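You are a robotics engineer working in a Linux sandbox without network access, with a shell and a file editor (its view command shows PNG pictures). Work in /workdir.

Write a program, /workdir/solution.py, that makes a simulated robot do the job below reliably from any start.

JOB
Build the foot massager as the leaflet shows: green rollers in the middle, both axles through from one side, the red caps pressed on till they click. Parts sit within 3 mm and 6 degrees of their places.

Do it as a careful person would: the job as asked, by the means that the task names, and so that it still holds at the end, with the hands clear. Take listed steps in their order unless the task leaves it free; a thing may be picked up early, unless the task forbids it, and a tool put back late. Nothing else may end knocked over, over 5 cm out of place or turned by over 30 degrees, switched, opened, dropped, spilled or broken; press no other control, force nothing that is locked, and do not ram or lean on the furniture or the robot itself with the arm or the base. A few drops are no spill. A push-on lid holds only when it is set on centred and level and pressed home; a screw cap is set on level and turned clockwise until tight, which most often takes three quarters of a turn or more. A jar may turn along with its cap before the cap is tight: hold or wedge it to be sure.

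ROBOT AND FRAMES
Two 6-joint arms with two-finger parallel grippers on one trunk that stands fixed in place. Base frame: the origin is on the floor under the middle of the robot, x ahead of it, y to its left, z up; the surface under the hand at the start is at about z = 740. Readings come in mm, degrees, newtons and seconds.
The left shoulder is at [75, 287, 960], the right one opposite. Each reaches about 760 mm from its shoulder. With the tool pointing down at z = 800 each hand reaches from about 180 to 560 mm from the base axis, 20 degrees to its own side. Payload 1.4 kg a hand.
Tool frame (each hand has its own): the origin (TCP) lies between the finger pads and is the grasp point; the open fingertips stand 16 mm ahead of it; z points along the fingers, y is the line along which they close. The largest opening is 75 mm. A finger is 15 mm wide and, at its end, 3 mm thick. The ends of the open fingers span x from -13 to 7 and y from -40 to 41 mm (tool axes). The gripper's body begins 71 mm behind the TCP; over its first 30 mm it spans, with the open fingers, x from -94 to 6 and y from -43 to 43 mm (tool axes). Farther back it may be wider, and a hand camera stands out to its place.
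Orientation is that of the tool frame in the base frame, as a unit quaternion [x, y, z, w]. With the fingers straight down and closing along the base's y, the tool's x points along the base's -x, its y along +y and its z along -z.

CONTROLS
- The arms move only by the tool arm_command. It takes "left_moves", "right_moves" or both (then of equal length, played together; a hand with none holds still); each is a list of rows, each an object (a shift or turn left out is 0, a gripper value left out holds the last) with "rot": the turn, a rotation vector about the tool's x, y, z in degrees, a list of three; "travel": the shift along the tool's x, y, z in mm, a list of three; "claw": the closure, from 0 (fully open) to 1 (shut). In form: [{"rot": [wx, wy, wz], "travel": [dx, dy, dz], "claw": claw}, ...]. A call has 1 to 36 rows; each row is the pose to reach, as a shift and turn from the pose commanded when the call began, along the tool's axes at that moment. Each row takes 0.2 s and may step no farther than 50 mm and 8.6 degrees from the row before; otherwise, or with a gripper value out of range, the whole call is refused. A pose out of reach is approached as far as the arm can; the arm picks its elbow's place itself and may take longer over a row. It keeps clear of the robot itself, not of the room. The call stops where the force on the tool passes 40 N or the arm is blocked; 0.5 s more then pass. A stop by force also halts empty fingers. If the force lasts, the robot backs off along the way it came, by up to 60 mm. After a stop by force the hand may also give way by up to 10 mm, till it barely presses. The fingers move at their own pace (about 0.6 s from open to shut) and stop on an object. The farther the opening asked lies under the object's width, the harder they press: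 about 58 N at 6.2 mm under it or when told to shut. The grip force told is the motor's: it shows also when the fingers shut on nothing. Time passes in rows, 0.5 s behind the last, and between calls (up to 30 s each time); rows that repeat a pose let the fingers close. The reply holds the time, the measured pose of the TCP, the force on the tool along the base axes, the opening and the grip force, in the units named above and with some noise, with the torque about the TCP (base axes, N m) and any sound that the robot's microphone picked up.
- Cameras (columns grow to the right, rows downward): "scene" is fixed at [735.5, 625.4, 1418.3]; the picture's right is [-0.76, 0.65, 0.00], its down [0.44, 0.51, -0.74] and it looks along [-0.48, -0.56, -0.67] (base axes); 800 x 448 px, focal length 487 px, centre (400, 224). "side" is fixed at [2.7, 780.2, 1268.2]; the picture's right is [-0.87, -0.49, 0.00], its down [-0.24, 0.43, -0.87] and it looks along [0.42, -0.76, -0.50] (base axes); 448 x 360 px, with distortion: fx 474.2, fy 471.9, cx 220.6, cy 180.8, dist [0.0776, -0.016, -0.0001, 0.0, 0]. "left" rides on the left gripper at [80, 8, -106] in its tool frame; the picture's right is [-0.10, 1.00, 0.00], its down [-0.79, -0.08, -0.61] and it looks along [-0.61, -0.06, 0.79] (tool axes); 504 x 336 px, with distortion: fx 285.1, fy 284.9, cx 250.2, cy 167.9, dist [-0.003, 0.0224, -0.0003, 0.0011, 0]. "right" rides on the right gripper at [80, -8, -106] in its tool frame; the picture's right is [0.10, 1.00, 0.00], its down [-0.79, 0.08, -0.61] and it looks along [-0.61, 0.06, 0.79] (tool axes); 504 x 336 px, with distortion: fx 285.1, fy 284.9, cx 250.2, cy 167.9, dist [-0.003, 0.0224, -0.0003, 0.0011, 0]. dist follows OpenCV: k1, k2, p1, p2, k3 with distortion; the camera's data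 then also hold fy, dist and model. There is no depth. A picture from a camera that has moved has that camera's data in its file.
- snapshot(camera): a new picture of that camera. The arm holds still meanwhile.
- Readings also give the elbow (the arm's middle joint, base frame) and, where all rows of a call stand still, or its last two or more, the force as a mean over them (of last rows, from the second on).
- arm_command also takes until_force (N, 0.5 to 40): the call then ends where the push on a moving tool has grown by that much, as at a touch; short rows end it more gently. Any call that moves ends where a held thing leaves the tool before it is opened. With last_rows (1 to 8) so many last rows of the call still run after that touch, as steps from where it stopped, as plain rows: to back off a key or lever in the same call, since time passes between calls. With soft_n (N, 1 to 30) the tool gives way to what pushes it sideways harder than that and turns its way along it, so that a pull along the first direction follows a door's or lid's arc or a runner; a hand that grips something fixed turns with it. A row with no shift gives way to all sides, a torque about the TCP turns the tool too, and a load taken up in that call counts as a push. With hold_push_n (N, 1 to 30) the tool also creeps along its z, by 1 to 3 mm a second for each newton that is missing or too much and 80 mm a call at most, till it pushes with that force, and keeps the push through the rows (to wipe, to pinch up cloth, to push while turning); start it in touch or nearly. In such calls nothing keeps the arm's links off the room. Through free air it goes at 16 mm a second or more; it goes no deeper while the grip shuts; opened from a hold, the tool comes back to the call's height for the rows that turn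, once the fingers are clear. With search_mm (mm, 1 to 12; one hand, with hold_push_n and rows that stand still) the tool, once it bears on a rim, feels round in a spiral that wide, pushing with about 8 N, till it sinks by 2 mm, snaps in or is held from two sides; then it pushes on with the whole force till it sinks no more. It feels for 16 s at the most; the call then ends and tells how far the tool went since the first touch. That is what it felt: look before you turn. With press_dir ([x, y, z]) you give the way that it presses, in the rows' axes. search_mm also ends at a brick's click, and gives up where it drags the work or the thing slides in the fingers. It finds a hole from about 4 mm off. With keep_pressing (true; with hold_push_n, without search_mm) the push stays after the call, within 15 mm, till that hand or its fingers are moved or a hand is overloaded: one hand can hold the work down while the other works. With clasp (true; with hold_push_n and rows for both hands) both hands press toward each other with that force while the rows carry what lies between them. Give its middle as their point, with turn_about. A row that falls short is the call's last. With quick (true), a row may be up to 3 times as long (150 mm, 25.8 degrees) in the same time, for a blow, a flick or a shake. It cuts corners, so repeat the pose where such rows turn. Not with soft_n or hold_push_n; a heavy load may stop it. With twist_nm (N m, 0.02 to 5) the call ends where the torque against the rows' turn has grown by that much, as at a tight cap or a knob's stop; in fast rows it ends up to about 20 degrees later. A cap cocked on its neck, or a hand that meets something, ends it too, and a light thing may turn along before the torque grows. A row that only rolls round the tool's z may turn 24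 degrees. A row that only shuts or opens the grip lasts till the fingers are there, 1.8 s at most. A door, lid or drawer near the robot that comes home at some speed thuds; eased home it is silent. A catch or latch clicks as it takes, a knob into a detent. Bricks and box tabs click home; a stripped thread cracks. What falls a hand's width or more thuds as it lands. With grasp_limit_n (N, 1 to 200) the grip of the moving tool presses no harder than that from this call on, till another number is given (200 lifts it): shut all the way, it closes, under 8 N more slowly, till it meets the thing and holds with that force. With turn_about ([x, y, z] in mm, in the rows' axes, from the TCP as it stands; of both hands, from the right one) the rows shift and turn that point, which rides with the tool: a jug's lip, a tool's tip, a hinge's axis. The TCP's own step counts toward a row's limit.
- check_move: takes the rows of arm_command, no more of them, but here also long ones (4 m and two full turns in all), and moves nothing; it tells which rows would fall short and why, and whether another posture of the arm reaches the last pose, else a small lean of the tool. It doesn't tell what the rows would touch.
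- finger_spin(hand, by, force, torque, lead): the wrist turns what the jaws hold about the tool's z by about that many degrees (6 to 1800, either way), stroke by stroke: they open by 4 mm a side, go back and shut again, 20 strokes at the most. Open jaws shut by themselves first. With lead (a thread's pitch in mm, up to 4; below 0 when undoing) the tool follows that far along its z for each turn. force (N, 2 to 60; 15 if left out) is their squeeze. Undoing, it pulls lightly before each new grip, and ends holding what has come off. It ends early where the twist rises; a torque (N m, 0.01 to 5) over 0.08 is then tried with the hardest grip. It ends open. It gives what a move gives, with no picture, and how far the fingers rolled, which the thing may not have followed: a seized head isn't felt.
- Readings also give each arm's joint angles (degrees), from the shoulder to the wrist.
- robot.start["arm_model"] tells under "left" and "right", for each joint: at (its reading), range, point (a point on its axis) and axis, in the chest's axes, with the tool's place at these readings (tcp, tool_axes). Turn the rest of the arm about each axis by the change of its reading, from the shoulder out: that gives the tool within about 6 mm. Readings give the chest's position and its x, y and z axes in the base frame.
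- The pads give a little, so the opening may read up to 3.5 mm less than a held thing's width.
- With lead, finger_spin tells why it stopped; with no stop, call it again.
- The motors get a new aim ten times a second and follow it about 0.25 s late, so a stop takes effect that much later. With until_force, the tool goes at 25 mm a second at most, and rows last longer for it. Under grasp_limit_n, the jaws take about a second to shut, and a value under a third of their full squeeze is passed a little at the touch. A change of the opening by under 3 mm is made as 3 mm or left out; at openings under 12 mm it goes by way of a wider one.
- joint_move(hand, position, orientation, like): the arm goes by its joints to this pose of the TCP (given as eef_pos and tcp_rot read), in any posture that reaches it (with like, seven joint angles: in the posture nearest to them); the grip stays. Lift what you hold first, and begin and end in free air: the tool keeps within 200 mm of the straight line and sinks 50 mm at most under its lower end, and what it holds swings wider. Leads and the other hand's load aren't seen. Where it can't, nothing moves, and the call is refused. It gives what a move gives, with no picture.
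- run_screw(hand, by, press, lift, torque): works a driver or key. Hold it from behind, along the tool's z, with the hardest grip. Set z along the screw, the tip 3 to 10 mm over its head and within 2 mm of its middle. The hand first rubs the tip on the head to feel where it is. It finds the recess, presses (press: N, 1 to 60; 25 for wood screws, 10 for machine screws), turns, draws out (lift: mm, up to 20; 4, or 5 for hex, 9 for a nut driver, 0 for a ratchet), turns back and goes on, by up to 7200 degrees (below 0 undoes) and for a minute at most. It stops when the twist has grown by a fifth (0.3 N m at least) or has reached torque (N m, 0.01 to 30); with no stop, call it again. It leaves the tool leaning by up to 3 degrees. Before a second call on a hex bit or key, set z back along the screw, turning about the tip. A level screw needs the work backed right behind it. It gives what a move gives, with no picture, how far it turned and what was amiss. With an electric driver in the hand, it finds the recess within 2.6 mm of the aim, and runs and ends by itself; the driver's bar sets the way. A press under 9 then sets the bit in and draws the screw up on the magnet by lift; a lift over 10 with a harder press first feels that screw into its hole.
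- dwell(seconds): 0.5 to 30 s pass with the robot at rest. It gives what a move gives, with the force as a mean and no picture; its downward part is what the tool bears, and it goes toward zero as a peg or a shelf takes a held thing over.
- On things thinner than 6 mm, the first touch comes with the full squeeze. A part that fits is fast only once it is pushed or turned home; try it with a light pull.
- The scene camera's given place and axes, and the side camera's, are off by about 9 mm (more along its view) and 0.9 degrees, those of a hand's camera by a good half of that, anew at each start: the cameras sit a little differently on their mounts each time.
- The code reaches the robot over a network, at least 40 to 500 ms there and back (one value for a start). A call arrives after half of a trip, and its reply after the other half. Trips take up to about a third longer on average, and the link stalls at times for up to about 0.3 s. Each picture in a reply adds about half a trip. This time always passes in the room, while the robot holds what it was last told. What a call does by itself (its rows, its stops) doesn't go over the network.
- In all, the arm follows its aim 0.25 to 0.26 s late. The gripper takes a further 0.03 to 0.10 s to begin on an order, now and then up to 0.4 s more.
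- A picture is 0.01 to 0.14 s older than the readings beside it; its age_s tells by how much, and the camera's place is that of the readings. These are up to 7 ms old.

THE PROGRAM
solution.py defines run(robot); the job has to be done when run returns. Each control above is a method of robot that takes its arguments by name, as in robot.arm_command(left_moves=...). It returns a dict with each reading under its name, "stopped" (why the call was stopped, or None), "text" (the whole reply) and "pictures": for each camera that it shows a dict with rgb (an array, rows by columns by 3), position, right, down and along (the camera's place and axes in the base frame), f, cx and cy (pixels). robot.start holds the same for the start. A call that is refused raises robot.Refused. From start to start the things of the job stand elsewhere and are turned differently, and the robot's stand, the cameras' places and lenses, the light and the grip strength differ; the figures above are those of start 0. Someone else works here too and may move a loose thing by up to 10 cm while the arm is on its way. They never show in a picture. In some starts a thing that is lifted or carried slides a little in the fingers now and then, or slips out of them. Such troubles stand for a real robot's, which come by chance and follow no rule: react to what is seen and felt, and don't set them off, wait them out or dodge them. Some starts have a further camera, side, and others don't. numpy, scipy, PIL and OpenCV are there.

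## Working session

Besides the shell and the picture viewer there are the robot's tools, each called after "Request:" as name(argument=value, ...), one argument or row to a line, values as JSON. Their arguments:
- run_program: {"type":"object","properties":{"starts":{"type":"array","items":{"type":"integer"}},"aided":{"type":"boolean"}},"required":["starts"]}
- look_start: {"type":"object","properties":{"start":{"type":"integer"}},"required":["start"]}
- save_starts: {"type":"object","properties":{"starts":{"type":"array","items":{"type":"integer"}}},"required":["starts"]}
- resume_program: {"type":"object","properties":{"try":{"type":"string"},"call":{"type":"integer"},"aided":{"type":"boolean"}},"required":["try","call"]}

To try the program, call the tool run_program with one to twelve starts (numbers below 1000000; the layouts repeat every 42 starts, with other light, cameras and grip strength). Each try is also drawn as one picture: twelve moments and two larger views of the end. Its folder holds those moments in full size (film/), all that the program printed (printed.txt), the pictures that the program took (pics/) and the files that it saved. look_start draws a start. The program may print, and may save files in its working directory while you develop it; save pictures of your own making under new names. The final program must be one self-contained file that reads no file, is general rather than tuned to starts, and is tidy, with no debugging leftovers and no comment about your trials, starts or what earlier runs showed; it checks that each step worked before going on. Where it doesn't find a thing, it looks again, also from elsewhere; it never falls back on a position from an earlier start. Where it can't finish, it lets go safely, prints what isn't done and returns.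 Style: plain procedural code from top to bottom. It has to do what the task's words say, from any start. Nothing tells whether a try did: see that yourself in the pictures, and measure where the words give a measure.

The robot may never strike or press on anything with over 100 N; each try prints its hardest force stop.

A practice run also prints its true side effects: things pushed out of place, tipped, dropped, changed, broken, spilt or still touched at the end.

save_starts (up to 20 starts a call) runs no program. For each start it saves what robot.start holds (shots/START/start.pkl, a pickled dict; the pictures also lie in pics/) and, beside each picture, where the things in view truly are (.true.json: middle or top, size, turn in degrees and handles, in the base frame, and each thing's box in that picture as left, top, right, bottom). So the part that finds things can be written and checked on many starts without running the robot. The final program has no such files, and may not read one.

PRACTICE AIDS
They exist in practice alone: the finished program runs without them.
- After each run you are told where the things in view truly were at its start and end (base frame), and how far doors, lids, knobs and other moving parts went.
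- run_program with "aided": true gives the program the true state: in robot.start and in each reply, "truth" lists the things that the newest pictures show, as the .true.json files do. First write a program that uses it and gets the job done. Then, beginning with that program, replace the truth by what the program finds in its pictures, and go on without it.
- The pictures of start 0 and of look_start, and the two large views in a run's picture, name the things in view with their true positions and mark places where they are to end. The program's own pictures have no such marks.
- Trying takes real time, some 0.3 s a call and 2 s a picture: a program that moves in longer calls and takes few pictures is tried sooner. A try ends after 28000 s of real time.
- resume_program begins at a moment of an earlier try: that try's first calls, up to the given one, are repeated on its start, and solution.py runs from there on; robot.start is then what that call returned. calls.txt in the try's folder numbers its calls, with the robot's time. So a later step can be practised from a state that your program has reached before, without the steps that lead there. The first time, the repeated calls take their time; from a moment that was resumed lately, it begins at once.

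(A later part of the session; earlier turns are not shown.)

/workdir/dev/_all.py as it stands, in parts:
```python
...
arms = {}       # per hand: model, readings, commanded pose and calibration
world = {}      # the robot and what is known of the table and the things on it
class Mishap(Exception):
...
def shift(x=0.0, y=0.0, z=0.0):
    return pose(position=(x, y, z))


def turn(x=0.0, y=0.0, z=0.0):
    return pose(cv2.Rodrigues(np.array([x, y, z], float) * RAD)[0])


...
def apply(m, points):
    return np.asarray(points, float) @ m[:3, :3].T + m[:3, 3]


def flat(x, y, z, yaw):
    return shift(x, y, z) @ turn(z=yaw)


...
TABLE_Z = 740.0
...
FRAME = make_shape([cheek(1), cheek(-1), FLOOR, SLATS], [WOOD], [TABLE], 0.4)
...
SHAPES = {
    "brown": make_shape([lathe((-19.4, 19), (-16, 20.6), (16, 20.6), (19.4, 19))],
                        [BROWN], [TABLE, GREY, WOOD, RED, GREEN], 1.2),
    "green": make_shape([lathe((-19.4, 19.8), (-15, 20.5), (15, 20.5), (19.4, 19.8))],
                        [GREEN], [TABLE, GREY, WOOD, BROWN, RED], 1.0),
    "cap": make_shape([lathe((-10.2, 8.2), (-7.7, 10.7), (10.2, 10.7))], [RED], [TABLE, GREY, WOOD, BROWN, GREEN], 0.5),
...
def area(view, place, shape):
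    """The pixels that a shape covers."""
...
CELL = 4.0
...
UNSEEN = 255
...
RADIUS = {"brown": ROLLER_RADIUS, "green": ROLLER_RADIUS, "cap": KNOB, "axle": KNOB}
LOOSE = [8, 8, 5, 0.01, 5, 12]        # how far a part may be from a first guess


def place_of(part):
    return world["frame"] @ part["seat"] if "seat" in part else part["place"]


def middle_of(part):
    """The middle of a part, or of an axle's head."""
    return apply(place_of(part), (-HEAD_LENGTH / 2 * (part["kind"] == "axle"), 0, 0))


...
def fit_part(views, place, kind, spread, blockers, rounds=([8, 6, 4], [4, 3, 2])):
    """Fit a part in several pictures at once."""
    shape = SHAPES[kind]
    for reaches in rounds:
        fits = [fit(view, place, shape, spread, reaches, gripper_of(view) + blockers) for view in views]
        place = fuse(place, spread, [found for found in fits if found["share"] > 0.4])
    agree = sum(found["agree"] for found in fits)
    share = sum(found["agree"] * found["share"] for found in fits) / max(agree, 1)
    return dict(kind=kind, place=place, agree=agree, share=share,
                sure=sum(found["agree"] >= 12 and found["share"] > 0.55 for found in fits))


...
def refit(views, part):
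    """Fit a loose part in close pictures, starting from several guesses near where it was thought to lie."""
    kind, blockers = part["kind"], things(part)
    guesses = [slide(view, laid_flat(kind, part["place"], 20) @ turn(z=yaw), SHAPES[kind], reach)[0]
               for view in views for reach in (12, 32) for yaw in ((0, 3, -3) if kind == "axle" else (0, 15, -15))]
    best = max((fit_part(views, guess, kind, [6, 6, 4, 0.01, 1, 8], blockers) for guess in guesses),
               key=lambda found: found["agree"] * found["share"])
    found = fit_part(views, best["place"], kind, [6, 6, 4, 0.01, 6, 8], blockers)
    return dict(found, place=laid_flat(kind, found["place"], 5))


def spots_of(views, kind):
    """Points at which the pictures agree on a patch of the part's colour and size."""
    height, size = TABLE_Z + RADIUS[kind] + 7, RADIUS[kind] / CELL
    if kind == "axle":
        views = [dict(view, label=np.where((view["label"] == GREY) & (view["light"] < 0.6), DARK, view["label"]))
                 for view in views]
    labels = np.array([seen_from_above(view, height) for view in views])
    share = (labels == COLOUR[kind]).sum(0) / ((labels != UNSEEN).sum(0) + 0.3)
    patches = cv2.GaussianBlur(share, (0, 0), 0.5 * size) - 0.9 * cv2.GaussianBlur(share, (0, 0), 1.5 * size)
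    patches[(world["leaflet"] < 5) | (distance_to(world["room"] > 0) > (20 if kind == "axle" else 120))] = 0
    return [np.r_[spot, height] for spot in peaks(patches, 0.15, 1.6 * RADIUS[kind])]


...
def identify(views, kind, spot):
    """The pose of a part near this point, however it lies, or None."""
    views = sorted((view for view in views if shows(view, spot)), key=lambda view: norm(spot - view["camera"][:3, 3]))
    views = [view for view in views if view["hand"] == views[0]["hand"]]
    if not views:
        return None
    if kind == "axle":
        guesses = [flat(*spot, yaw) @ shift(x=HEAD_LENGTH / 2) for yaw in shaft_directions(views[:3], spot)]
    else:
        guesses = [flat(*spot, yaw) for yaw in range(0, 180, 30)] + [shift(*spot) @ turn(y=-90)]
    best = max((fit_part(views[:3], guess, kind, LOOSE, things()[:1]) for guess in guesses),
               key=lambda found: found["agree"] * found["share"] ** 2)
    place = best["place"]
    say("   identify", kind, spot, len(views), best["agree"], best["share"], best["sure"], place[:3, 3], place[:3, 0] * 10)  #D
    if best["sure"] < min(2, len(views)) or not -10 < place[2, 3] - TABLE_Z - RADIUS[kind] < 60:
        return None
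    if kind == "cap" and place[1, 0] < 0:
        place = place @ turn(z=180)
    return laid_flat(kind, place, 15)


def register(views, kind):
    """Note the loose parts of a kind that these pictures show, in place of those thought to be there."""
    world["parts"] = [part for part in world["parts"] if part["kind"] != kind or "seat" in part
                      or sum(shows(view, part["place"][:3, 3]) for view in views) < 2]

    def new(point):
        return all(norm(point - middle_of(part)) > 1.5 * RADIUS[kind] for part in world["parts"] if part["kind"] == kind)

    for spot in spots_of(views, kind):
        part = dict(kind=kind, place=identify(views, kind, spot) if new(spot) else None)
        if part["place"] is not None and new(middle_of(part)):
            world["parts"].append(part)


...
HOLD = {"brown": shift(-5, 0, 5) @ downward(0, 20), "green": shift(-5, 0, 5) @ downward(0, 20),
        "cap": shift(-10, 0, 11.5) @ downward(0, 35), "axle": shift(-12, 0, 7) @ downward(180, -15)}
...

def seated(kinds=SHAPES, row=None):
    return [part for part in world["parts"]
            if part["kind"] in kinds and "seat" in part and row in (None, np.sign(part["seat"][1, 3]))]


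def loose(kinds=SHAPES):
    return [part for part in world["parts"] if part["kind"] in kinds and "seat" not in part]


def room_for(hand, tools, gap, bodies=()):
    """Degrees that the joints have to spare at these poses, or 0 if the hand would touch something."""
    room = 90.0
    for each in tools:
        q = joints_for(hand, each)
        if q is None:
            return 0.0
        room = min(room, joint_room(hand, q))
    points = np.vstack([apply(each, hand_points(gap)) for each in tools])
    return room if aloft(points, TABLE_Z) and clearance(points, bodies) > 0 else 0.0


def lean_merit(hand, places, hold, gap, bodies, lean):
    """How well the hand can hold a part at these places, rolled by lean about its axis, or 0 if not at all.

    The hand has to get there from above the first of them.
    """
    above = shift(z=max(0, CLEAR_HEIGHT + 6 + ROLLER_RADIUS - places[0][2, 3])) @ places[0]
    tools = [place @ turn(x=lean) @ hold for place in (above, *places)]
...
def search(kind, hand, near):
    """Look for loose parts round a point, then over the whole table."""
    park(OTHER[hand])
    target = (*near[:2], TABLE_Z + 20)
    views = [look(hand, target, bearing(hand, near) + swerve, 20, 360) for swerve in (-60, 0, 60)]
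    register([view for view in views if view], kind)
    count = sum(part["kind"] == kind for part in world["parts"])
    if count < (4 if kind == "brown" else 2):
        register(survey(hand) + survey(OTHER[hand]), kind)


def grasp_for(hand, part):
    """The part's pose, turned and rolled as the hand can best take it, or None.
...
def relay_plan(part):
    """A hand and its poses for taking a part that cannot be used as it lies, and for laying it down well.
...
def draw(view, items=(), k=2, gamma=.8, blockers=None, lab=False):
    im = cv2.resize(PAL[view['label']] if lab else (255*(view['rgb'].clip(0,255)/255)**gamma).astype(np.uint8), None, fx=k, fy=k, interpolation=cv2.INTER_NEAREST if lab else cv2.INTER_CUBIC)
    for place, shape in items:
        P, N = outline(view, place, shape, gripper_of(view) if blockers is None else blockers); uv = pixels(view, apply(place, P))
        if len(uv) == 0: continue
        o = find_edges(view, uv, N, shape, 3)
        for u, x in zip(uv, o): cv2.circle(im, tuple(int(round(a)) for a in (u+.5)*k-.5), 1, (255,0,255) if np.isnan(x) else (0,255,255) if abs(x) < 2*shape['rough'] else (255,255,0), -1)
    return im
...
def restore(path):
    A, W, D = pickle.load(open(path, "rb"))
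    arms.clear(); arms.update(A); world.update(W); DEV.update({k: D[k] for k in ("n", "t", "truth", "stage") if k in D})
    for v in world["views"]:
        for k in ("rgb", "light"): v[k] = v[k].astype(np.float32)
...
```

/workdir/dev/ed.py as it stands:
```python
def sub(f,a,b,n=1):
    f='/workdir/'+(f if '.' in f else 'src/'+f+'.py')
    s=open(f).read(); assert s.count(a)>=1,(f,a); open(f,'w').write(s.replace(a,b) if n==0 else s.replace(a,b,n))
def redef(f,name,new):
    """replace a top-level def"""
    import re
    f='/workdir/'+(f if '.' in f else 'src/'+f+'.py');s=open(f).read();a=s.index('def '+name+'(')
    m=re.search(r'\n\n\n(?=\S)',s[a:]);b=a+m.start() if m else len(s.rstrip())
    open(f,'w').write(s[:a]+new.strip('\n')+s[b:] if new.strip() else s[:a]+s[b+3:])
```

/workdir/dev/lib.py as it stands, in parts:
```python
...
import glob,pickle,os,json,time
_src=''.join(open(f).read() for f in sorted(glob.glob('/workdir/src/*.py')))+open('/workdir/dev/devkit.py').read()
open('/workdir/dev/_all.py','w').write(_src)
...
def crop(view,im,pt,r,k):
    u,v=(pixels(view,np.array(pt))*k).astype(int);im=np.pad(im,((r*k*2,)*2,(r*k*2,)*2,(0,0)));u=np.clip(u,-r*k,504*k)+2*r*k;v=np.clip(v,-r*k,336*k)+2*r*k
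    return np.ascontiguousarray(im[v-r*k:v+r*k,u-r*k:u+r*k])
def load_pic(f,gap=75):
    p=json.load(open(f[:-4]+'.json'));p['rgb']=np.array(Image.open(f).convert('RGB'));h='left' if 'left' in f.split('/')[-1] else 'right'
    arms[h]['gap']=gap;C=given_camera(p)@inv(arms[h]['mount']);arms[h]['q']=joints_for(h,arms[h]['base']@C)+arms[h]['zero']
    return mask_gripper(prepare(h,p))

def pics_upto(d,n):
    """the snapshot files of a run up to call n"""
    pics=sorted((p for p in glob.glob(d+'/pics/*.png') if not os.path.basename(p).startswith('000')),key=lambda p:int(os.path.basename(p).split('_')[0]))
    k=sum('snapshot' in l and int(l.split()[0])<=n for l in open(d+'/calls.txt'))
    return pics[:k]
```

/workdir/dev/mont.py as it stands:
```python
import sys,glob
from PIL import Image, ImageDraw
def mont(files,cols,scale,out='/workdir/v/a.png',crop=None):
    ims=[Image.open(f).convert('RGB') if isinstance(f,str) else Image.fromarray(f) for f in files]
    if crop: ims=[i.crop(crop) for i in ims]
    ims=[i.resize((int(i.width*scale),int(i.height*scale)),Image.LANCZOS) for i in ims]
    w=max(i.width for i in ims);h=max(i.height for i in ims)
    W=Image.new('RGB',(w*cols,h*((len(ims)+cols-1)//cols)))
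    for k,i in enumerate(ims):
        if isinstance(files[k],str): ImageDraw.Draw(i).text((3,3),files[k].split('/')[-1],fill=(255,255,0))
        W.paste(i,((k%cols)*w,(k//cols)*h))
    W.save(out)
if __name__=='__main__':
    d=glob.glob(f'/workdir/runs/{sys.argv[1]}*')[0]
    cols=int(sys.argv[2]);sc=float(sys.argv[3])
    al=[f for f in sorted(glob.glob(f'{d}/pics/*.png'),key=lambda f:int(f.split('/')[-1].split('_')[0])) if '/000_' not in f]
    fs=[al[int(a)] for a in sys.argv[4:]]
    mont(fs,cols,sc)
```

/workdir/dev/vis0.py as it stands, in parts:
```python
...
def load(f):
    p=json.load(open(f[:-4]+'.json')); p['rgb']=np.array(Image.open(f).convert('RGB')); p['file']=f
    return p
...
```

```bash
cd /workdir && cat > /tmp/e2.py <<'EOF'
import sys; sys.path.insert(0,'/workdir/dev')
from ed import *
redef('g_parts','things','''
def seated(kinds=SHAPES, row=None):
    return [part for part in world["parts"]
            if part["kind"] in kinds and "seat" in part and row in (None, np.sign(part["seat"][1, 3]))]


def loose(kinds=SHAPES):
    return [part for part in world["parts"] if part["kind"] in kinds and "seat" not in part]


def bodies_of(parts):
    return [(place_of(part), SHAPES[part["kind"]]) for part in parts]


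def things(but=None):
    """The frame and the parts that aren't in a hand, as posed shapes."""
    return [(world["frame"], FRAME)] + bodies_of(part for part in world["parts"] if part is not but)


def without_twins(view, kind, bodies):
    """The picture with other parts of this kind blanked out, as their colour would blend with its own."""
    for place, shape in bodies:
        if shape is SHAPES[kind]:
            twin = cv2.dilate(area(view, place, shape), np.ones((5, 5), np.uint8)) > 0
            view = dict(view, label=np.where(twin & np.isin(view["label"], shape["inside"]), UNSEEN, view["label"]))
    return view
''')
sub('h_frame','''def seated(kinds=SHAPES, row=None):
    return [part for part in world["parts"]
            if part["kind"] in kinds and "seat" in part and row in (None, np.sign(part["seat"][1, 3]))]


def loose(kinds=SHAPES):
    return [part for part in world["parts"] if part["kind"] in kinds and "seat" not in part]


''','')
sub('g_parts','''    shape = SHAPES[kind]
    for reaches in rounds:''','''    shape, views = SHAPES[kind], [without_twins(view, kind, blockers) for view in views]
    for reaches in rounds:''')
sub('g_parts','''    kind, blockers = part["kind"], things(part)
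''','''    kind, blockers = part["kind"], things(part)
    views = [without_twins(view, kind, blockers) for view in views]
''')
sub('g_parts','''fit_part(views[:3], guess, kind, LOOSE, things()[:1])''','''fit_part(views[:3], guess, kind, LOOSE, things()[:1] + bodies_of(seated()))''')
sub('g_parts','''    for spot in spots_of(views, kind):''','''    for spot in spots_of([without_twins(view, kind, bodies_of(seated())) for view in views], kind):''')
EOF
python3 /tmp/e2.py && ./lg 040_start5 | awk -F'[[ ]' '$2>=184 && $2<=260' | head -60; grep -n identify runs/040_start5/log.txt | awk -F'[[ ]' '$2>=184 && $2<=260' | cut -c1-200
```

```text
[184 364s] TRUTH frame [367.0, 119.0, 767.0] -110.0 ribb[-41.7  32.7  34. ]
[184 364s]    look right 0 0 15 1
[186 370s] frame seen right 150 0.88 [-1.4 -0.1  0.3 -0.4 -0.2  0. ]
[186 370s]    look right 0 0 0 1
[188 372s] frame seen right 183 0.94 [ 2.   0.8  0.  -0.1 -0.   0.2]
[188 372s]    seated brown [-45.2  33. ] 44 0.83 [ 6.2  0.  -0.1  0.  -0.1  1.1] 
[189 374s]    look right 0 0 0 1
[193 383s] close look brown 130 0.81 2 [ 1.1 -1.5  4.2  0.   0.  -1.3]
[198 392s] shut right 43.00
[198 392s] grasped [-0.5  0.9 -1.1  0.2  0.1 -0.2]
[202 400s] TEXT ['stopped in row 8 (right hand): the held thing left the tool; the commanded pose is now the measured one']
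[202 400s] HALT stopped in row 8 (right hand): the held thing left the tool; the commanded pose is now the measured one []
[202 400s] MISHAP the right hand was stopped on its way 
[204 403s]    look right 0 12 0 1
[206 407s]    look right 0 12 0 1
[208 412s]    look right 0 12 0 1
[210 417s]    look right 0 0 0 1
[212 423s]    look right 0 0 0 1
[214 427s]    look right 0 0 0 1
[216 431s]    look right 0 0 0 1
[218 434s]    look right 0 0 0 1
[220 437s]    look right 0 0 0 1
[223 445s]    look left 0 0 0 1
[225 447s]    look left 0 0 0 1
[227 451s]    look left 0 0 0 1
[229 455s]    look left 0 0 0 1
[231 458s]    look left 0 0 0 1
[233 461s]    look left 0 0 0 1
[236 469s]    look right 0 0 15 1
[238 475s] frame seen right 137 0.95 [-0.9 -1.3 -0.5 -0.3 -0.1 -0. ]
[238 475s]    look right 0 0 0 1
[240 477s] frame seen right 167 0.99 [ 1.4  0.4 -0.3  0.  -0.7 -0.1]
[240 477s]    seated brown [-44.6  33. ] 40 0.74 [ 5.6 -0.6 -0.  -0.  -0.   0.1] 
[241 479s]    look right 0 0 0 1
[245 488s] close look brown 128 0.80 2 [ 1.2  2.2  2.4  0.   0.  -2.9]
[250 496s]    settle right [1.7 1.7 1.6 2.  1.3]
[252 498s]    settle right [6.1 1.1]
[255 503s] shut right 42.80
[255 503s] grasped [-0.8  1.  -1.   0.3  0.1 -0.2]
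[260 511s] frame seen right 156 0.97 [ 0.6 -0.4 -1.2 -0.1  0.  -0.2]
[260 511s] held seen 0 1 43 0.64 1 [-0.1  0.  -0.3  0.  -0.1  0. ]
[260 511s] held seen 4 1 46 0.70 1 [-0.4  0.  -0.   0.   3.8  0. ]
[260 511s] held seen -4 1 36 0.56 1 [ 0.3 -0.  -0.9 -0.  -4.   0. ]
[260 511s] held seen 8 1 41 0.62 1 [-0.7  0.  -0.2  0.   7.8  0. ]
[260 511s] held seen -8 1 38 0.58 1 [ 0.8 -0.  -1.6 -0.  -8.   0. ]
[260 511s] held seen 12 1 39 0.62 1 [-0.9  0.  -0.6  0.  11.8  0. ]
[260 511s] held seen -12 1 36 0.56 1 [  1.4   0.   -2.5  -0.  -11.9   0. ]
[260 511s] held seen 17 1 42 0.65 1 [-1.4 -0.  -1.2  0.  17.   0. ]
[260 511s] held seen -17 1 37 0.69 1 [  2.6   0.   -3.9  -0.  -16.9   0. ]
[260 511s] held seen 22 1 46 0.74 1 [-2.  -0.  -1.8  0.  21.9  0. ]
194:[210 417s]    identify brown [384.  24. 769.] 3 64 0.61 1 [387.6  18.6 785.8] [9.1 3.9 1.6]
195:[210 417s]    identify brown [416.   8. 769.] 3 29 0.78 1 [413.3  -0.5 766.5] [-0.1  0.4 10. ]
196:[210 417s]    identify brown [416. 180. 769.] 1 0 0.00 0 [416. 180. 769.] [10.  0.  0.]
209:[235 464s]    identify brown [ 388. -168.  769.] 4 133 0.97 3 [ 386.6 -167.5  770.1] [ 0.9  9.9 -1.1]
210:[235 464s]    identify brown [464. -92. 769.] 4 108 0.80 3 [463.5 -96.2 769.1] [-0.5 10.  -0.2]
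211:[235 464s]    identify brown [392.  28. 769.] 1 12 0.24 0 [392.  28. 769.] [10.  0.  0.]
212:[235 464s]    identify brown [400.  -8. 769.] 3 6 0.12 0 [400.  -8. 769.] [ 0. 10.  0.]
```

```bash
cd /workdir && ls runs/040_start5/*.pkl runs/040_start22/*.pkl runs/040_start16/*.pkl runs/040_start16/*noframe* | xargs -n1 basename | tr '\n' ' '; sed -n 200,232p runs/040_start5/calls.txt | cut -c1-90
```

```text
d138_held.pkl d159_seated2.pkl d179_held.pkl d198_seated2.pkl o218_noframe.jpg o220_noframe.jpg o224_noframe.jpg o226_noframe.jpg o230_noframe.jpg o232_noframe.jpg o238_noframe.jpg o240_noframe.jpg o242_noframe.jpg o246_noframe.jpg o250_noframe.jpg o256_noframe.jpg o260_noframe.jpg o264_noframe.jpg o270_noframe.jpg o274_noframe.jpg o278_noframe.jpg o284_noframe.jpg o288_noframe.jpg o292_noframe.jpg o298_noframe.jpg o300_noframe.jpg o304_noframe.jpg o306_noframe.jpg o310_noframe.jpg o312_noframe.jpg o318_noframe.jpg o322_noframe.jpg o326_noframe.jpg o332_noframe.jpg o336_noframe.jpg o340_noframe.jpg o346_noframe.jpg o350_noframe.jpg o354_noframe.jpg state_mishap234.pkl state_mishap252.pkl state_mishap266.pkl state_mishap280.pkl state_mishap294.pkl state_mishap314.pkl state_mishap328.pkl state_mishap342.pkl state_mishap356.pkl state_placed.pkl state_studied.pkl d102_held.pkl d128_seated2.pkl d158_seated2.pkl d177_held.pkl d221_seated2.pkl d260_seated2.pkl d291_seated2.pkl d312_held.pkl d344_held.pkl d372_held.pkl d402_held.pkl d428_held.pkl state_mishap152.pkl state_mishap254.pkl state_mishap285.pkl state_mishap340.pkl state_mishap368.pkl state_mishap398.pkl state_mishap424.pkl state_mishap457.pkl state_mishap471.pkl state_placed.pkl state_studied.pkl d165_held.pkl d188_seated2.pkl d240_seated2.pkl d260_held.pkl d292_held.pkl d332_held.pkl d364_held.pkl d401_held.pkl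 d441_held.pkl d477_held.pkl d522_held.pkl state_mishap202.pkl state_mishap288.pkl state_mishap328.pkl state_mishap360.pkl state_mishap397.pkl state_mishap437.pkl state_mishap473.pkl state_mishap518.pkl state_mishap561.pkl state_placed.pkl state_studied.pkl 200 394.5 s arm_command
201 396.8 s arm_command
202 399.6 s arm_command
203 401.1 s arm_command
204 402.6 s arm_command
205 407.3 s arm_command
206 407.6 s snapshot
207 411.9 s arm_command
208 412.3 s snapshot
209 416.6 s arm_command
210 417.0 s snapshot
211 423.4 s arm_command
212 423.7 s snapshot
213 427.2 s arm_command
214 427.6 s snapshot
215 430.6 s arm_command
216 430.9 s snapshot
217 434.2 s arm_command
218 434.5 s snapshot
219 436.8 s arm_command
220 437.2 s snapshot
221 440.6 s arm_command
222 441.0 s snapshot
223 445.2 s arm_command
224 447.2 s arm_command
225 447.5 s snapshot
226 451.4 s arm_command
227 451.8 s snapshot
228 454.6 s arm_command
229 455.0 s snapshot
230 458.1 s arm_command
231 458.4 s snapshot
232 460.7 s arm_command
```

```bash
cd /workdir && grep -A1 MISHAP runs/040_start5/log.txt | grep ribb | sed 's/.*frame \[/[/' | cut -c1-300; ./lg 040_start5 | awk -F'[[ ]' '$2>=260 && $2<=295' | grep -v 'held seen' | head -40; cat > /tmp/t6.py <<'EOF'
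import sys; sys.path.insert(0,'/workdir/dev')
from lib import *
d='/workdir/runs/040_start5'
P=pics_upto(d,260)
n=len(pics_upto(d,204))
ims=[np.array(Image.open(p).convert('RGB')) for p in P[n:n+3]+P[-5:-2]]
Image.fromarray(np.vstack([np.hstack(ims[:3]),np.hstack(ims[3:])])).save('/tmp/m.png')
EOF
python3 /tmp/t6.py
```

```text
[367.0, 119.0, 767.0] -110.0 ribb[-41.7  32.7  34. ] ribb[88.5 60.9 67. ]46
[367.0, 119.0, 767.0] -110.0 ribb[-41.7  32.7  34. ] ribb[11.7  0.  37. ] ribb[34.8 32.9 77. ]
[367.0, 119.0, 767.0] -110.0 ribb[-41.7  32.7  34. ] ribb[ 8.5 -0.1 37. ] ribb[35.1 35.1 79. ]95
[367.0, 119.0, 767.0] -110.0 ribb[-41.7  32.7  34. ] ribb[ 8.5 -0.1 37. ] ribb[34.5 33.8 79. ]94
[367.0, 119.0, 767.0] -110.0 ribb[-41.7  32.7  34. ] ribb[ 6.3  0.2 37. ] ribb[32.9 35.4 79. ]94
[367.0, 119.0, 767.0] -110.0 ribb[-41.7  32.7  34. ] ribb[ 7.6 -0.4 37. ] ribb[35.1 35.1 79. ]94
[367.0, 119.0, 767.0] -110.0 ribb[-41.7  32.7  34. ] ribb[ 7.6 -0.4 37. ] ribb[34.8 32.9 78. ]94
[367.0, 119.0, 767.0] -110.0 ribb[-41.7  32.7  34. ] ribb[-2.2  0.3 37. ] ribb[32.6 33.2 81. ]111
[367.0, 119.0, 767.0] -110.0 ribb[-41.7  32.7  34. ] ribb[-3.2 -0.1 37. ] ribb[30.4 33.4 82. ]111
[260 511s] frame seen right 156 0.97 [ 0.6 -0.4 -1.2 -0.1  0.  -0.2]
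[263 516s]    settle right [2.2 1.  1.3 0.6]
[269 523s]    settle right [6.7 6.4 6.2]
[269 523s] creep held up 3 7 [-0.1  0.9  6.2]
[271 526s]    settle right [6.  0.6]
[273 529s]    settle right [5.2 1.3]
[278 535s]    settle right [6.5 6.  5.9]
[278 535s] creep held up 3 7 [ 0.6 -0.2  5.9]
[281 539s]    settle right [5.5 2.4 0.6]
[287 546s]    settle right [7.7 7.6 7.6]
[287 546s] creep held up 3 7 [0.6 0.9 7.5]
[288 548s] MISHAP the roller meets something on its way down 
[292 553s] frame seen right 153 0.99 [ 0.2 -0.5 -1.5 -0.  -0.   0. ]
[294 556s]    settle right [1.8 1.7 0.4]
```

View /tmp/m.png

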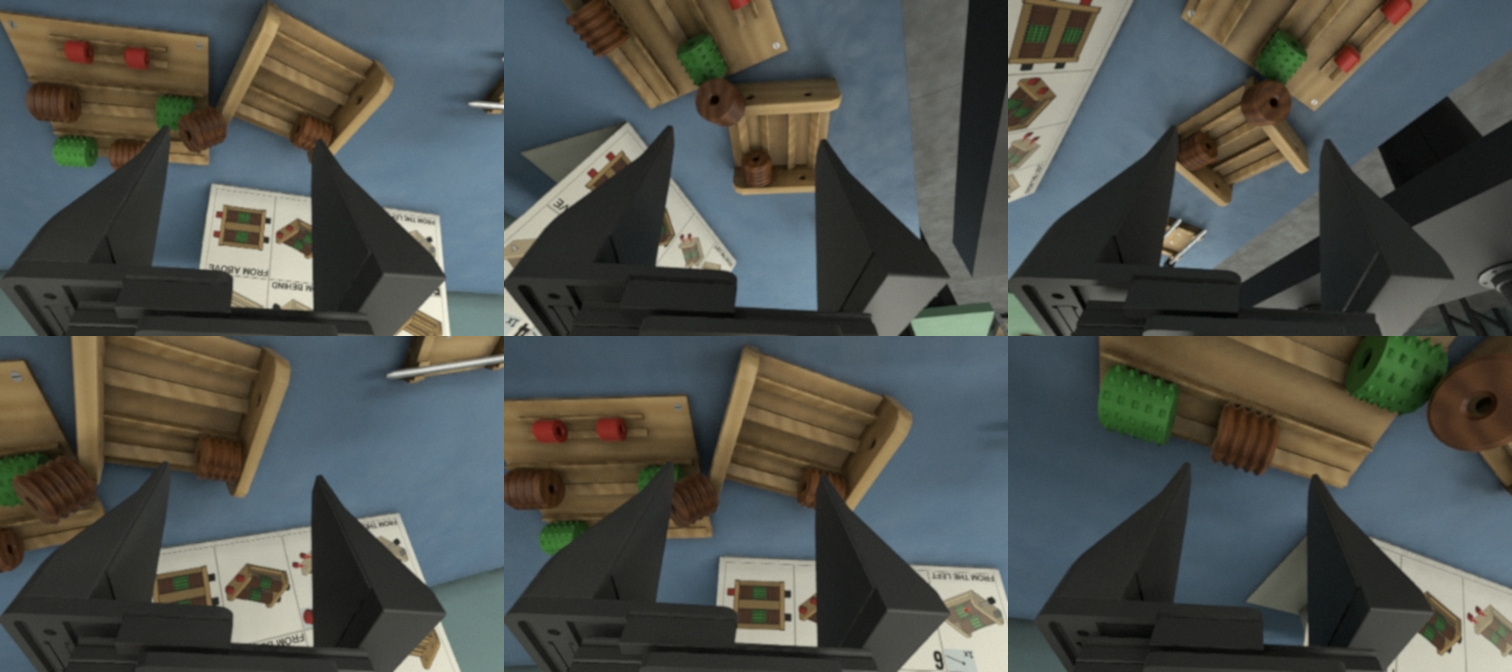

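```bash
cd /workdir && cat > /tmp/e3.py <<'EOF'
import sys; sys.path.insert(0,'/workdir/dev')
from ed import *
sub('g_parts','''def spots_of(views, kind):
    """Points at which the pictures agree on a patch of the part's colour and size."""
    height, size = TABLE_Z + RADIUS[kind] + 7, RADIUS[kind] / CELL
''','''def spots_of(views, kind, lift):
    """Points at which the pictures agree on a patch of the part's colour and size, this far off the table."""
    height, size = TABLE_Z + RADIUS[kind] + lift, RADIUS[kind] / CELL
''')
sub('g_parts','''        guesses = [flat(*spot, yaw) for yaw in range(0, 180, 30)] + [shift(*spot) @ turn(y=-90)]
''','''        guesses = [flat(*spot, yaw) @ turn(y=-tilt) for tilt, yaws in TILTS for yaw in yaws]
''')
sub('g_parts','''LOOSE = [8, 8, 5, 0.01, 5, 12]        # how far a part may be from a first guess
''','''COUNT = {"brown": 4, "green": 2, "cap": 2, "axle": 2}
LOOSE = [8, 8, 5, 0.01, 5, 12]        # how far a part may be from a first guess
TILTS = ((0, range(0, 180, 30)), (90, [0]), (45, range(0, 360, 45)))
''')
sub('g_parts','''    for spot in spots_of([without_twins(view, kind, bodies_of(seated())) for view in views], kind):
        part = dict(kind=kind, place=identify(views, kind, spot) if new(spot) else None)
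        if part["place"] is not None and new(middle_of(part)):
            world["parts"].append(part)
''','''    views = [without_twins(view, kind, bodies_of(seated())) for view in views]
    for lift in (7, 40):
        for spot in spots_of(views, kind, lift):
            part = dict(kind=kind, place=identify(views, kind, spot) if new(spot) else None)
            if part["place"] is not None and new(middle_of(part)):
                world["parts"].append(part)
        if not missing(kind):
            return
''')
sub('g_parts','''def register(views, kind):''','''def missing(kind):
    known = world["parts"] + [arm["held"] for arm in arms.values() if arm["held"]]
    return sum(part["kind"] == kind for part in known) < COUNT[kind]


def register(views, kind):''')
sub('i_handling','''    count = sum(part["kind"] == kind for part in world["parts"])
    if count < (4 if kind == "brown" else 2):
''','''    if missing(kind):
''')
EOF
python3 /tmp/e3.py; cat > /tmp/t7.py <<'EOF'
import sys; sys.path.insert(0,'/workdir/dev')
from lib import *
d='/workdir/runs/040_start5'
restore(d+'/state_mishap202.pkl'); world['failures']=0; arms['right']['held']=None
n=len(pics_upto(d,204)); P=pics_upto(d,260)
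V=[load_pic(p) for p in P[n:n+3]]
print([(p['kind'],place_of(p)[:3,3]) for p in world['parts']])
t=time.time(); register(V,'brown'); print(time.time()-t)
print([(p['kind'],place_of(p)[:3,3],place_of(p)[:3,0]) for p in loose(['brown'])])
print(apply(world['frame'],(88.5,60.9,67)))
for p in loose(['brown']): 
    g=grasp_for('right',p); print(None if g is None else (g@HOLD['brown'])[:3,2])
Image.fromarray(np.hstack([draw(v,bodies_of(loose(['brown'])),k=1) for v in V])).save('/tmp/m.png')
EOF
python3 /tmp/t7.py
```

```text
[('brown', array([ 383.47, -166.78,  770.2 ])), ('brown', array([463.13, -95.66, 766.15])), ('green', array([385.64, -25.2 , 764.52])), ('green', array([ 462.14, -166.96,  766.7 ])), ('cap', array([323.62, -65.88, 756.17])), ('cap', array([ 323.39, -127.29,  758.1 ])), ('axle', array([344.15, 495.71, 758.62])), ('axle', array([289.52, 496.1 , 757.76])), ('brown', array([398.38, 147.  , 774.  ]))]
[202 400s]    identify brown [388.  20. 769.] 3 62 0.80 2 [390.5   14.95 790.48] [6.17 3.92 6.83]
[202 400s]    identify brown [420.   4. 769.] 3 31 0.76 1 [414.55  -0.62 766.71] [ 9.89  1.45 -0.05]
0.6656959056854248
[('brown', array([ 383.47, -166.78,  770.2 ]), array([0.05, 1.  , 0.  ])), ('brown', array([463.13, -95.66, 766.15]), array([0., 1., 0.])), ('brown', array([390.5 ,  14.95, 790.48]), array([0.62, 0.39, 0.68]))]
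[378.56  11.88 807.  ]
[ 0.02  0.34 -0.94]
[ 0.    0.34 -0.94]
None
```

```bash
cd /workdir && cat >> /tmp/t7.py <<'EOF'
for lift in (7,25,40):
    S=spots_of(V,'brown',lift); print(lift,S)
    for s in S: identify(V,'brown',s)
D=pickle.load(open(d+'/state_mishap288.pkl','rb'))[2]['truth']
for n in sorted(D):
    if 200<n<270 and n%2==0: print(n,[(t['centre'],t['yaw'],t['tilt']) for t in D[n] if 'ribb' in t['name'] and t['centre'][1]>-50])
Image.fromarray(np.hstack([crop(v,draw(v,bodies_of(loose(['brown'])),k=4),(385,15,795),45,4) for v in V])).save('/tmp/m.png')
EOF
python3 /tmp/t7.py | tail -50 | cut -c1-220
```

```text
[202 400s]    identify brown [400. 148. 769.] 3 0 0.00 0 [400. 148. 769.] [10.  0.  0.]
[202 400s]    identify brown [464. -96. 769.] 1 53 0.95 1 [466.19 -93.03 765.87] [-1.1   9.86  1.22]
[202 400s]    identify brown [ 388. -168.  769.] 1 52 1.00 1 [ 388.72 -166.88  769.49] [ 1.2   9.92 -0.27]
[202 400s]    identify brown [388.  20. 769.] 3 62 0.80 2 [390.5   14.95 790.48] [6.17 3.92 6.83]
[202 400s]    identify brown [416. 180. 769.] 1 0 0.00 0 [416. 180. 769.] [10.  0.  0.]
[202 400s]    identify brown [420.   4. 769.] 3 31 0.76 1 [414.55  -0.62 766.71] [ 9.89  1.45 -0.05]
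25 [array([396., 140., 787.]), array([384.,  16., 787.]), array([452., -96., 787.]), array([ 376., -156.,  787.])]
[202 400s]    identify brown [396. 140. 787.] 3 0 0.00 0 [396. 140. 787.] [10.  0.  0.]
[202 400s]    identify brown [384.  16. 787.] 3 150 1.00 3 [380.64  10.44 806.46] [-0.5  -7.18  6.94]
[202 400s]    identify brown [452. -96. 787.] 2 64 0.88 2 [462.33 -94.87 772.58] [-0.04 10.   -0.06]
[202 400s]    identify brown [ 376. -156.  787.] 1 52 1.00 1 [ 378.57 -155.83  784.22] [-6.2   1.16  7.76]
40 [array([380.,  12., 802.]), array([ 368., -144.,  802.]), array([444., -96., 802.]), array([392., 128., 802.])]
[202 400s]    identify brown [380.  12. 802.] 3 150 1.00 3 [380.51  10.44 806.6 ] [-0.52 -7.31  6.81]
[202 400s]    identify brown [ 368. -144.  802.] 1 52 1.00 1 [ 370.65 -147.51  795.43] [-5.92  2.47  7.67]
[202 400s]    identify brown [444. -96. 802.] 2 53 0.74 2 [453.92 -94.36 783.12] [7.71 0.24 6.36]
[202 400s]    identify brown [392. 128. 802.] 3 0 0.00 0 [392. 128. 802.] [10.  0.  0.]
202 [([412.0, 147.0, 774.0], -20.0, 90), ([394.0, 15.0, 807.0], -62.0, 46)]
204 [([412.0, 147.0, 774.0], -20.0, 90), ([394.0, 15.0, 807.0], -62.0, 46)]
206 [([412.0, 147.0, 774.0], -20.0, 90), ([394.0, 15.0, 807.0], -62.0, 46)]
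208 [([412.0, 147.0, 774.0], -20.0, 90), ([394.0, 15.0, 807.0], -62.0, 46)]
210 [([412.0, 147.0, 774.0], -20.0, 90), ([394.0, 15.0, 807.0], -62.0, 46)]
212 [([412.0, 147.0, 774.0], -20.0, 90), ([394.0, 15.0, 807.0], -62.0, 46)]
214 [([412.0, 147.0, 774.0], -20.0, 90), ([394.0, 15.0, 807.0], -62.0, 46)]
216 [([412.0, 147.0, 774.0], -20.0, 90), ([394.0, 15.0, 807.0], -62.0, 46)]
218 [([412.0, 147.0, 774.0], -20.0, 90), ([394.0, 15.0, 807.0], -62.0, 46)]
220 [([412.0, 147.0, 774.0], -20.0, 90), ([394.0, 15.0, 807.0], -62.0, 46)]
222 [([412.0, 147.0, 774.0], -20.0, 90), ([394.0, 15.0, 807.0], -62.0, 46)]
224 [([412.0, 147.0, 774.0], -20.0, 90), ([394.0, 15.0, 807.0], -62.0, 46)]
226 [([412.0, 147.0, 774.0], -20.0, 90), ([394.0, 15.0, 807.0], -62.0, 46)]
228 [([412.0, 147.0, 774.0], -20.0, 90), ([394.0, 15.0, 807.0], -62.0, 46)]
230 [([412.0, 147.0, 774.0], -20.0, 90), ([394.0, 15.0, 807.0], -62.0, 46)]
232 [([412.0, 147.0, 774.0], -20.0, 90), ([394.0, 15.0, 807.0], -62.0, 46)]
234 [([412.0, 147.0, 774.0], -20.0, 90), ([394.0, 15.0, 807.0], -62.0, 46)]
236 [([412.0, 147.0, 774.0], -20.0, 90), ([394.0, 15.0, 807.0], -62.0, 46)]
238 [([412.0, 147.0, 774.0], -20.0, 90), ([394.0, 15.0, 807.0], -62.0, 46)]
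240 [([412.0, 147.0, 774.0], -20.0, 90), ([394.0, 15.0, 807.0], -62.0, 46)]
242 [([412.0, 147.0, 774.0], -20.0, 90), ([394.0, 15.0, 807.0], -62.0, 46)]
244 [([412.0, 147.0, 774.0], -20.0, 90), ([394.0, 15.0, 807.0], -62.0, 46)]
246 [([412.0, 147.0, 774.0], -20.0, 90), ([394.0, 15.0, 807.0], -62.0, 46)]
248 [([412.0, 147.0, 774.0], -20.0, 90), ([394.0, 15.0, 807.0], -62.0, 46)]
250 [([412.0, 147.0, 774.0], -20.0, 90), ([394.0, 15.0, 807.0], -62.0, 46)]
252 [([412.0, 147.0, 774.0], -20.0, 90), ([394.0, 15.0, 807.0], -62.0, 46)]
254 [([412.0, 147.0, 774.0], -20.0, 90), ([394.0, 15.0, 807.0], -62.0, 46)]
256 [([412.0, 147.0, 774.0], -20.0, 90), ([394.0, 15.0, 807.0], -62.0, 46)]
258 [([412.0, 147.0, 774.0], -20.0, 90), ([394.0, 15.0, 807.0], -62.0, 46)]
260 [([412.0, 147.0, 774.0], -20.0, 90), ([365.0, 106.0, 779.0], -7.0, 94), ([386.0, 69.0, 823.0], -35.0, 89)]
262 [([412.0, 147.0, 774.0], -20.0, 90), ([365.0, 106.0, 779.0], -7.0, 94), ([385.0, 73.0, 823.0], -26.0, 90)]
264 [([412.0, 147.0, 774.0], -20.0, 90), ([365.0, 106.0, 779.0], -7.0, 94), ([385.0, 73.0, 820.0], -1.0, 91)]
266 [([412.0, 147.0, 774.0], -20.0, 90), ([363.0, 106.0, 777.0], -20.0, 90), ([385.0, 72.0, 806.0], -6.0, 91)]
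268 [([412.0, 147.0, 774.0], -20.0, 90), ([363.0, 106.0, 777.0], -20.0, 90), ([386.0, 72.0, 805.0], -4.0, 91)]
```

View /tmp/m.png

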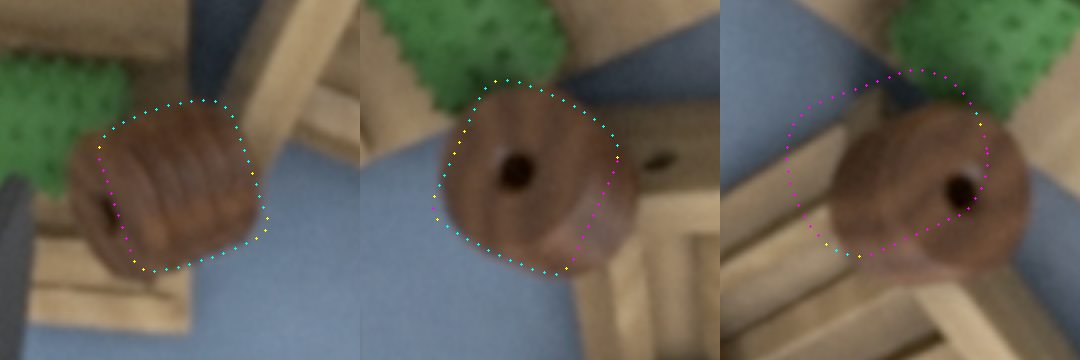

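```bash
cd /workdir && cat > /tmp/e4.py <<'EOF'
import sys; sys.path.insert(0,'/workdir/dev')
from ed import *
sub('g_parts','''def spots_of(views, kind, lift):
    """Points at which the pictures agree on a patch of the part's colour and size, this far off the table."""
    height, size = TABLE_Z + RADIUS[kind] + lift, RADIUS[kind] / CELL
''','''def spots_of(views, kind):
    """Points at which the pictures agree on a patch of the part's colour and size."""
    height, size = TABLE_Z + RADIUS[kind] + 7, RADIUS[kind] / CELL
''')
sub('g_parts','''        guesses = [flat(*spot, yaw) @ turn(y=-tilt) for tilt, yaws in TILTS for yaw in yaws]
''','''        guesses = [flat(*spot, yaw) for yaw in range(0, 180, 30)] + [shift(*spot) @ turn(y=-90)]
    if kind != "axle" and len(views) > 1:
        guesses += [shift(z=25) @ flat(*spot, yaw) @ turn(y=-45) for yaw in range(0, 360, 45)]
''')
sub('g_parts','''TILTS = ((0, range(0, 180, 30)), (90, [0]), (45, range(0, 360, 45)))
''','')
sub('g_parts','''    for lift in (7, 40):
        for spot in spots_of(views, kind, lift):
            part = dict(kind=kind, place=identify(views, kind, spot) if new(spot) else None)
            if part["place"] is not None and new(middle_of(part)):
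                world["parts"].append(part)
        if not missing(kind):
            return
''','''    for spot in spots_of(views, kind):
        part = dict(kind=kind, place=identify(views, kind, spot) if new(spot) else None)
        if part["place"] is not None and new(middle_of(part)):
            world["parts"].append(part)
''')
sub('g_parts','''def missing(kind):
    known = world["parts"] + [arm["held"] for arm in arms.values() if arm["held"]]
    return sum(part["kind"] == kind for part in known) < COUNT[kind]


''','')
sub('i_handling','''    if missing(kind):
''','''    if sum(part["kind"] == kind for part in world["parts"]) < COUNT[kind]:
''')
EOF
python3 /tmp/e4.py; sed -i '/^for lift in/,$d' /tmp/t7.py; cat >> /tmp/t7.py <<'EOF'
p=loose(['brown'])[-1]
t=time.time(); r=relay_plan(p); print(time.time()-t, r and (r[0], r[1][:3,2], r[2][:3,3]))
EOF
python3 /tmp/t7.py | cut -c1-250
cat > /tmp/t8.py <<'EOF'
import sys; sys.path.insert(0,'/workdir/dev')
from lib import *
import lib
lib.say=lambda *a:None
seen=set()
for f in sorted(glob.glob('/workdir/runs/0[34][0-9]*/state_studied.pkl'))[::-1]:
    s=f.split('/')[-2].split('start')[1]
    if s in seen: continue
    seen.add(s)
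    world.clear(); restore(f); world['failures']=0
    old=world['parts']; world['parts']=[]; t=time.time()
    try:
        for k in SHAPES: register(world['views'],k)
    except KeyError as e: print(s,'old',e); continue
    new=world['parts']
    diff=[]
    for p in new:
        o=min((q for q in old if q['kind']==p['kind']),key=lambda q:norm(middle_of(q)-middle_of(p)))
        d=norm(middle_of(o)-middle_of(p))
        if d>1.5 or abs(p['place'][:3,0]@o['place'][:3,0])<0.99: diff.append((p['kind'],round(d,1),p['place'][:3,0],o['place'][:3,0]))
    print(s,len(old),len(new),round(time.time()-t,1),diff)
EOF
python3 /tmp/t8.py
```

```text
[('brown', array([ 383.47, -166.78,  770.2 ])), ('brown', array([463.13, -95.66, 766.15])), ('green', array([385.64, -25.2 , 764.52])), ('green', array([ 462.14, -166.96,  766.7 ])), ('cap', array([323.62, -65.88, 756.17])), ('cap', array([ 323.39, -
[202 400s]    identify brown [388.  20. 769.] 3 150 1.00 3 [380.54  10.45 806.57] [-0.52 -7.3   6.82]
[202 400s]    identify brown [420.   4. 769.] 3 31 0.76 1 [414.55  -0.62 766.71] [ 9.89  1.45 -0.05]
0.6388514041900635
[('brown', array([ 383.47, -166.78,  770.2 ]), array([0.05, 1.  , 0.  ])), ('brown', array([463.13, -95.66, 766.15]), array([0., 1., 0.])), ('brown', array([380.54,  10.45, 806.57]), array([-0.05, -0.73,  0.68]))]
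[378.56  11.88 807.  ]
[ 0.02  0.34 -0.94]
[ 0.    0.34 -0.94]
[ 0.36 -0.36 -0.86]
0.5636398792266846 ('right', array([ 0.,  0., -1.]), array([236.  , -64.  , 776.63]))
5 10 10 4.2 []
37 10 10 4.3 []
24 10 10 4.6 [('brown', np.float64(1.3), array([-0.12,  0.07,  0.99]), array([0.13, 0.99, 0.  ]))]
22 10 10 4.8 [('brown', np.float64(2.5), array([0.01, 1.  , 0.  ]), array([-0.11,  0.99,  0.  ]))]
19 10 10 4.2 []
17 10 10 3.8 []
16 10 10 4.9 []
13 10 10 4.2 []
12 10 10 4.8 []
10 10 10 3.9 [('brown', np.float64(2.9), array([-0.23,  0.97,  0.  ]), array([-0.06,  1.  ,  0.  ])), ('brown', np.float64(2.1), array([0.02, 1.  , 0.  ]), array([-0.02,  1.  ,  0.  ])), ('brown', np.float64(3.9), array([0.12, 0.99, 0.  ]), array([-0.04,  1.  ,  0.  ]))]
9 10 10 4.0 []
8 10 10 3.6 []
6 10 10 4.5 []
4 10 10 4.1 []
23 10 10 5.0 []
15 10 10 4.2 [('brown', np.float64(2.5), array([-0.02,  1.  ,  0.  ]), array([-0.1,  1. ,  0. ]))]
28 10 10 4.4 [('brown', np.float64(3.2), array([-0.11,  0.99,  0.  ]), array([-0.,  1.,  0.]))]
21 10 10 4.3 []
11 10 10 4.8 [('brown', np.float64(2.1), array([0.79, 0.03, 0.61]), array([0.1 , 0.99, 0.  ])), ('green', np.float64(0.0), array([0.39, 0.92, 0.  ]), array([ 0.38,  0.89, -0.25]))]
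```

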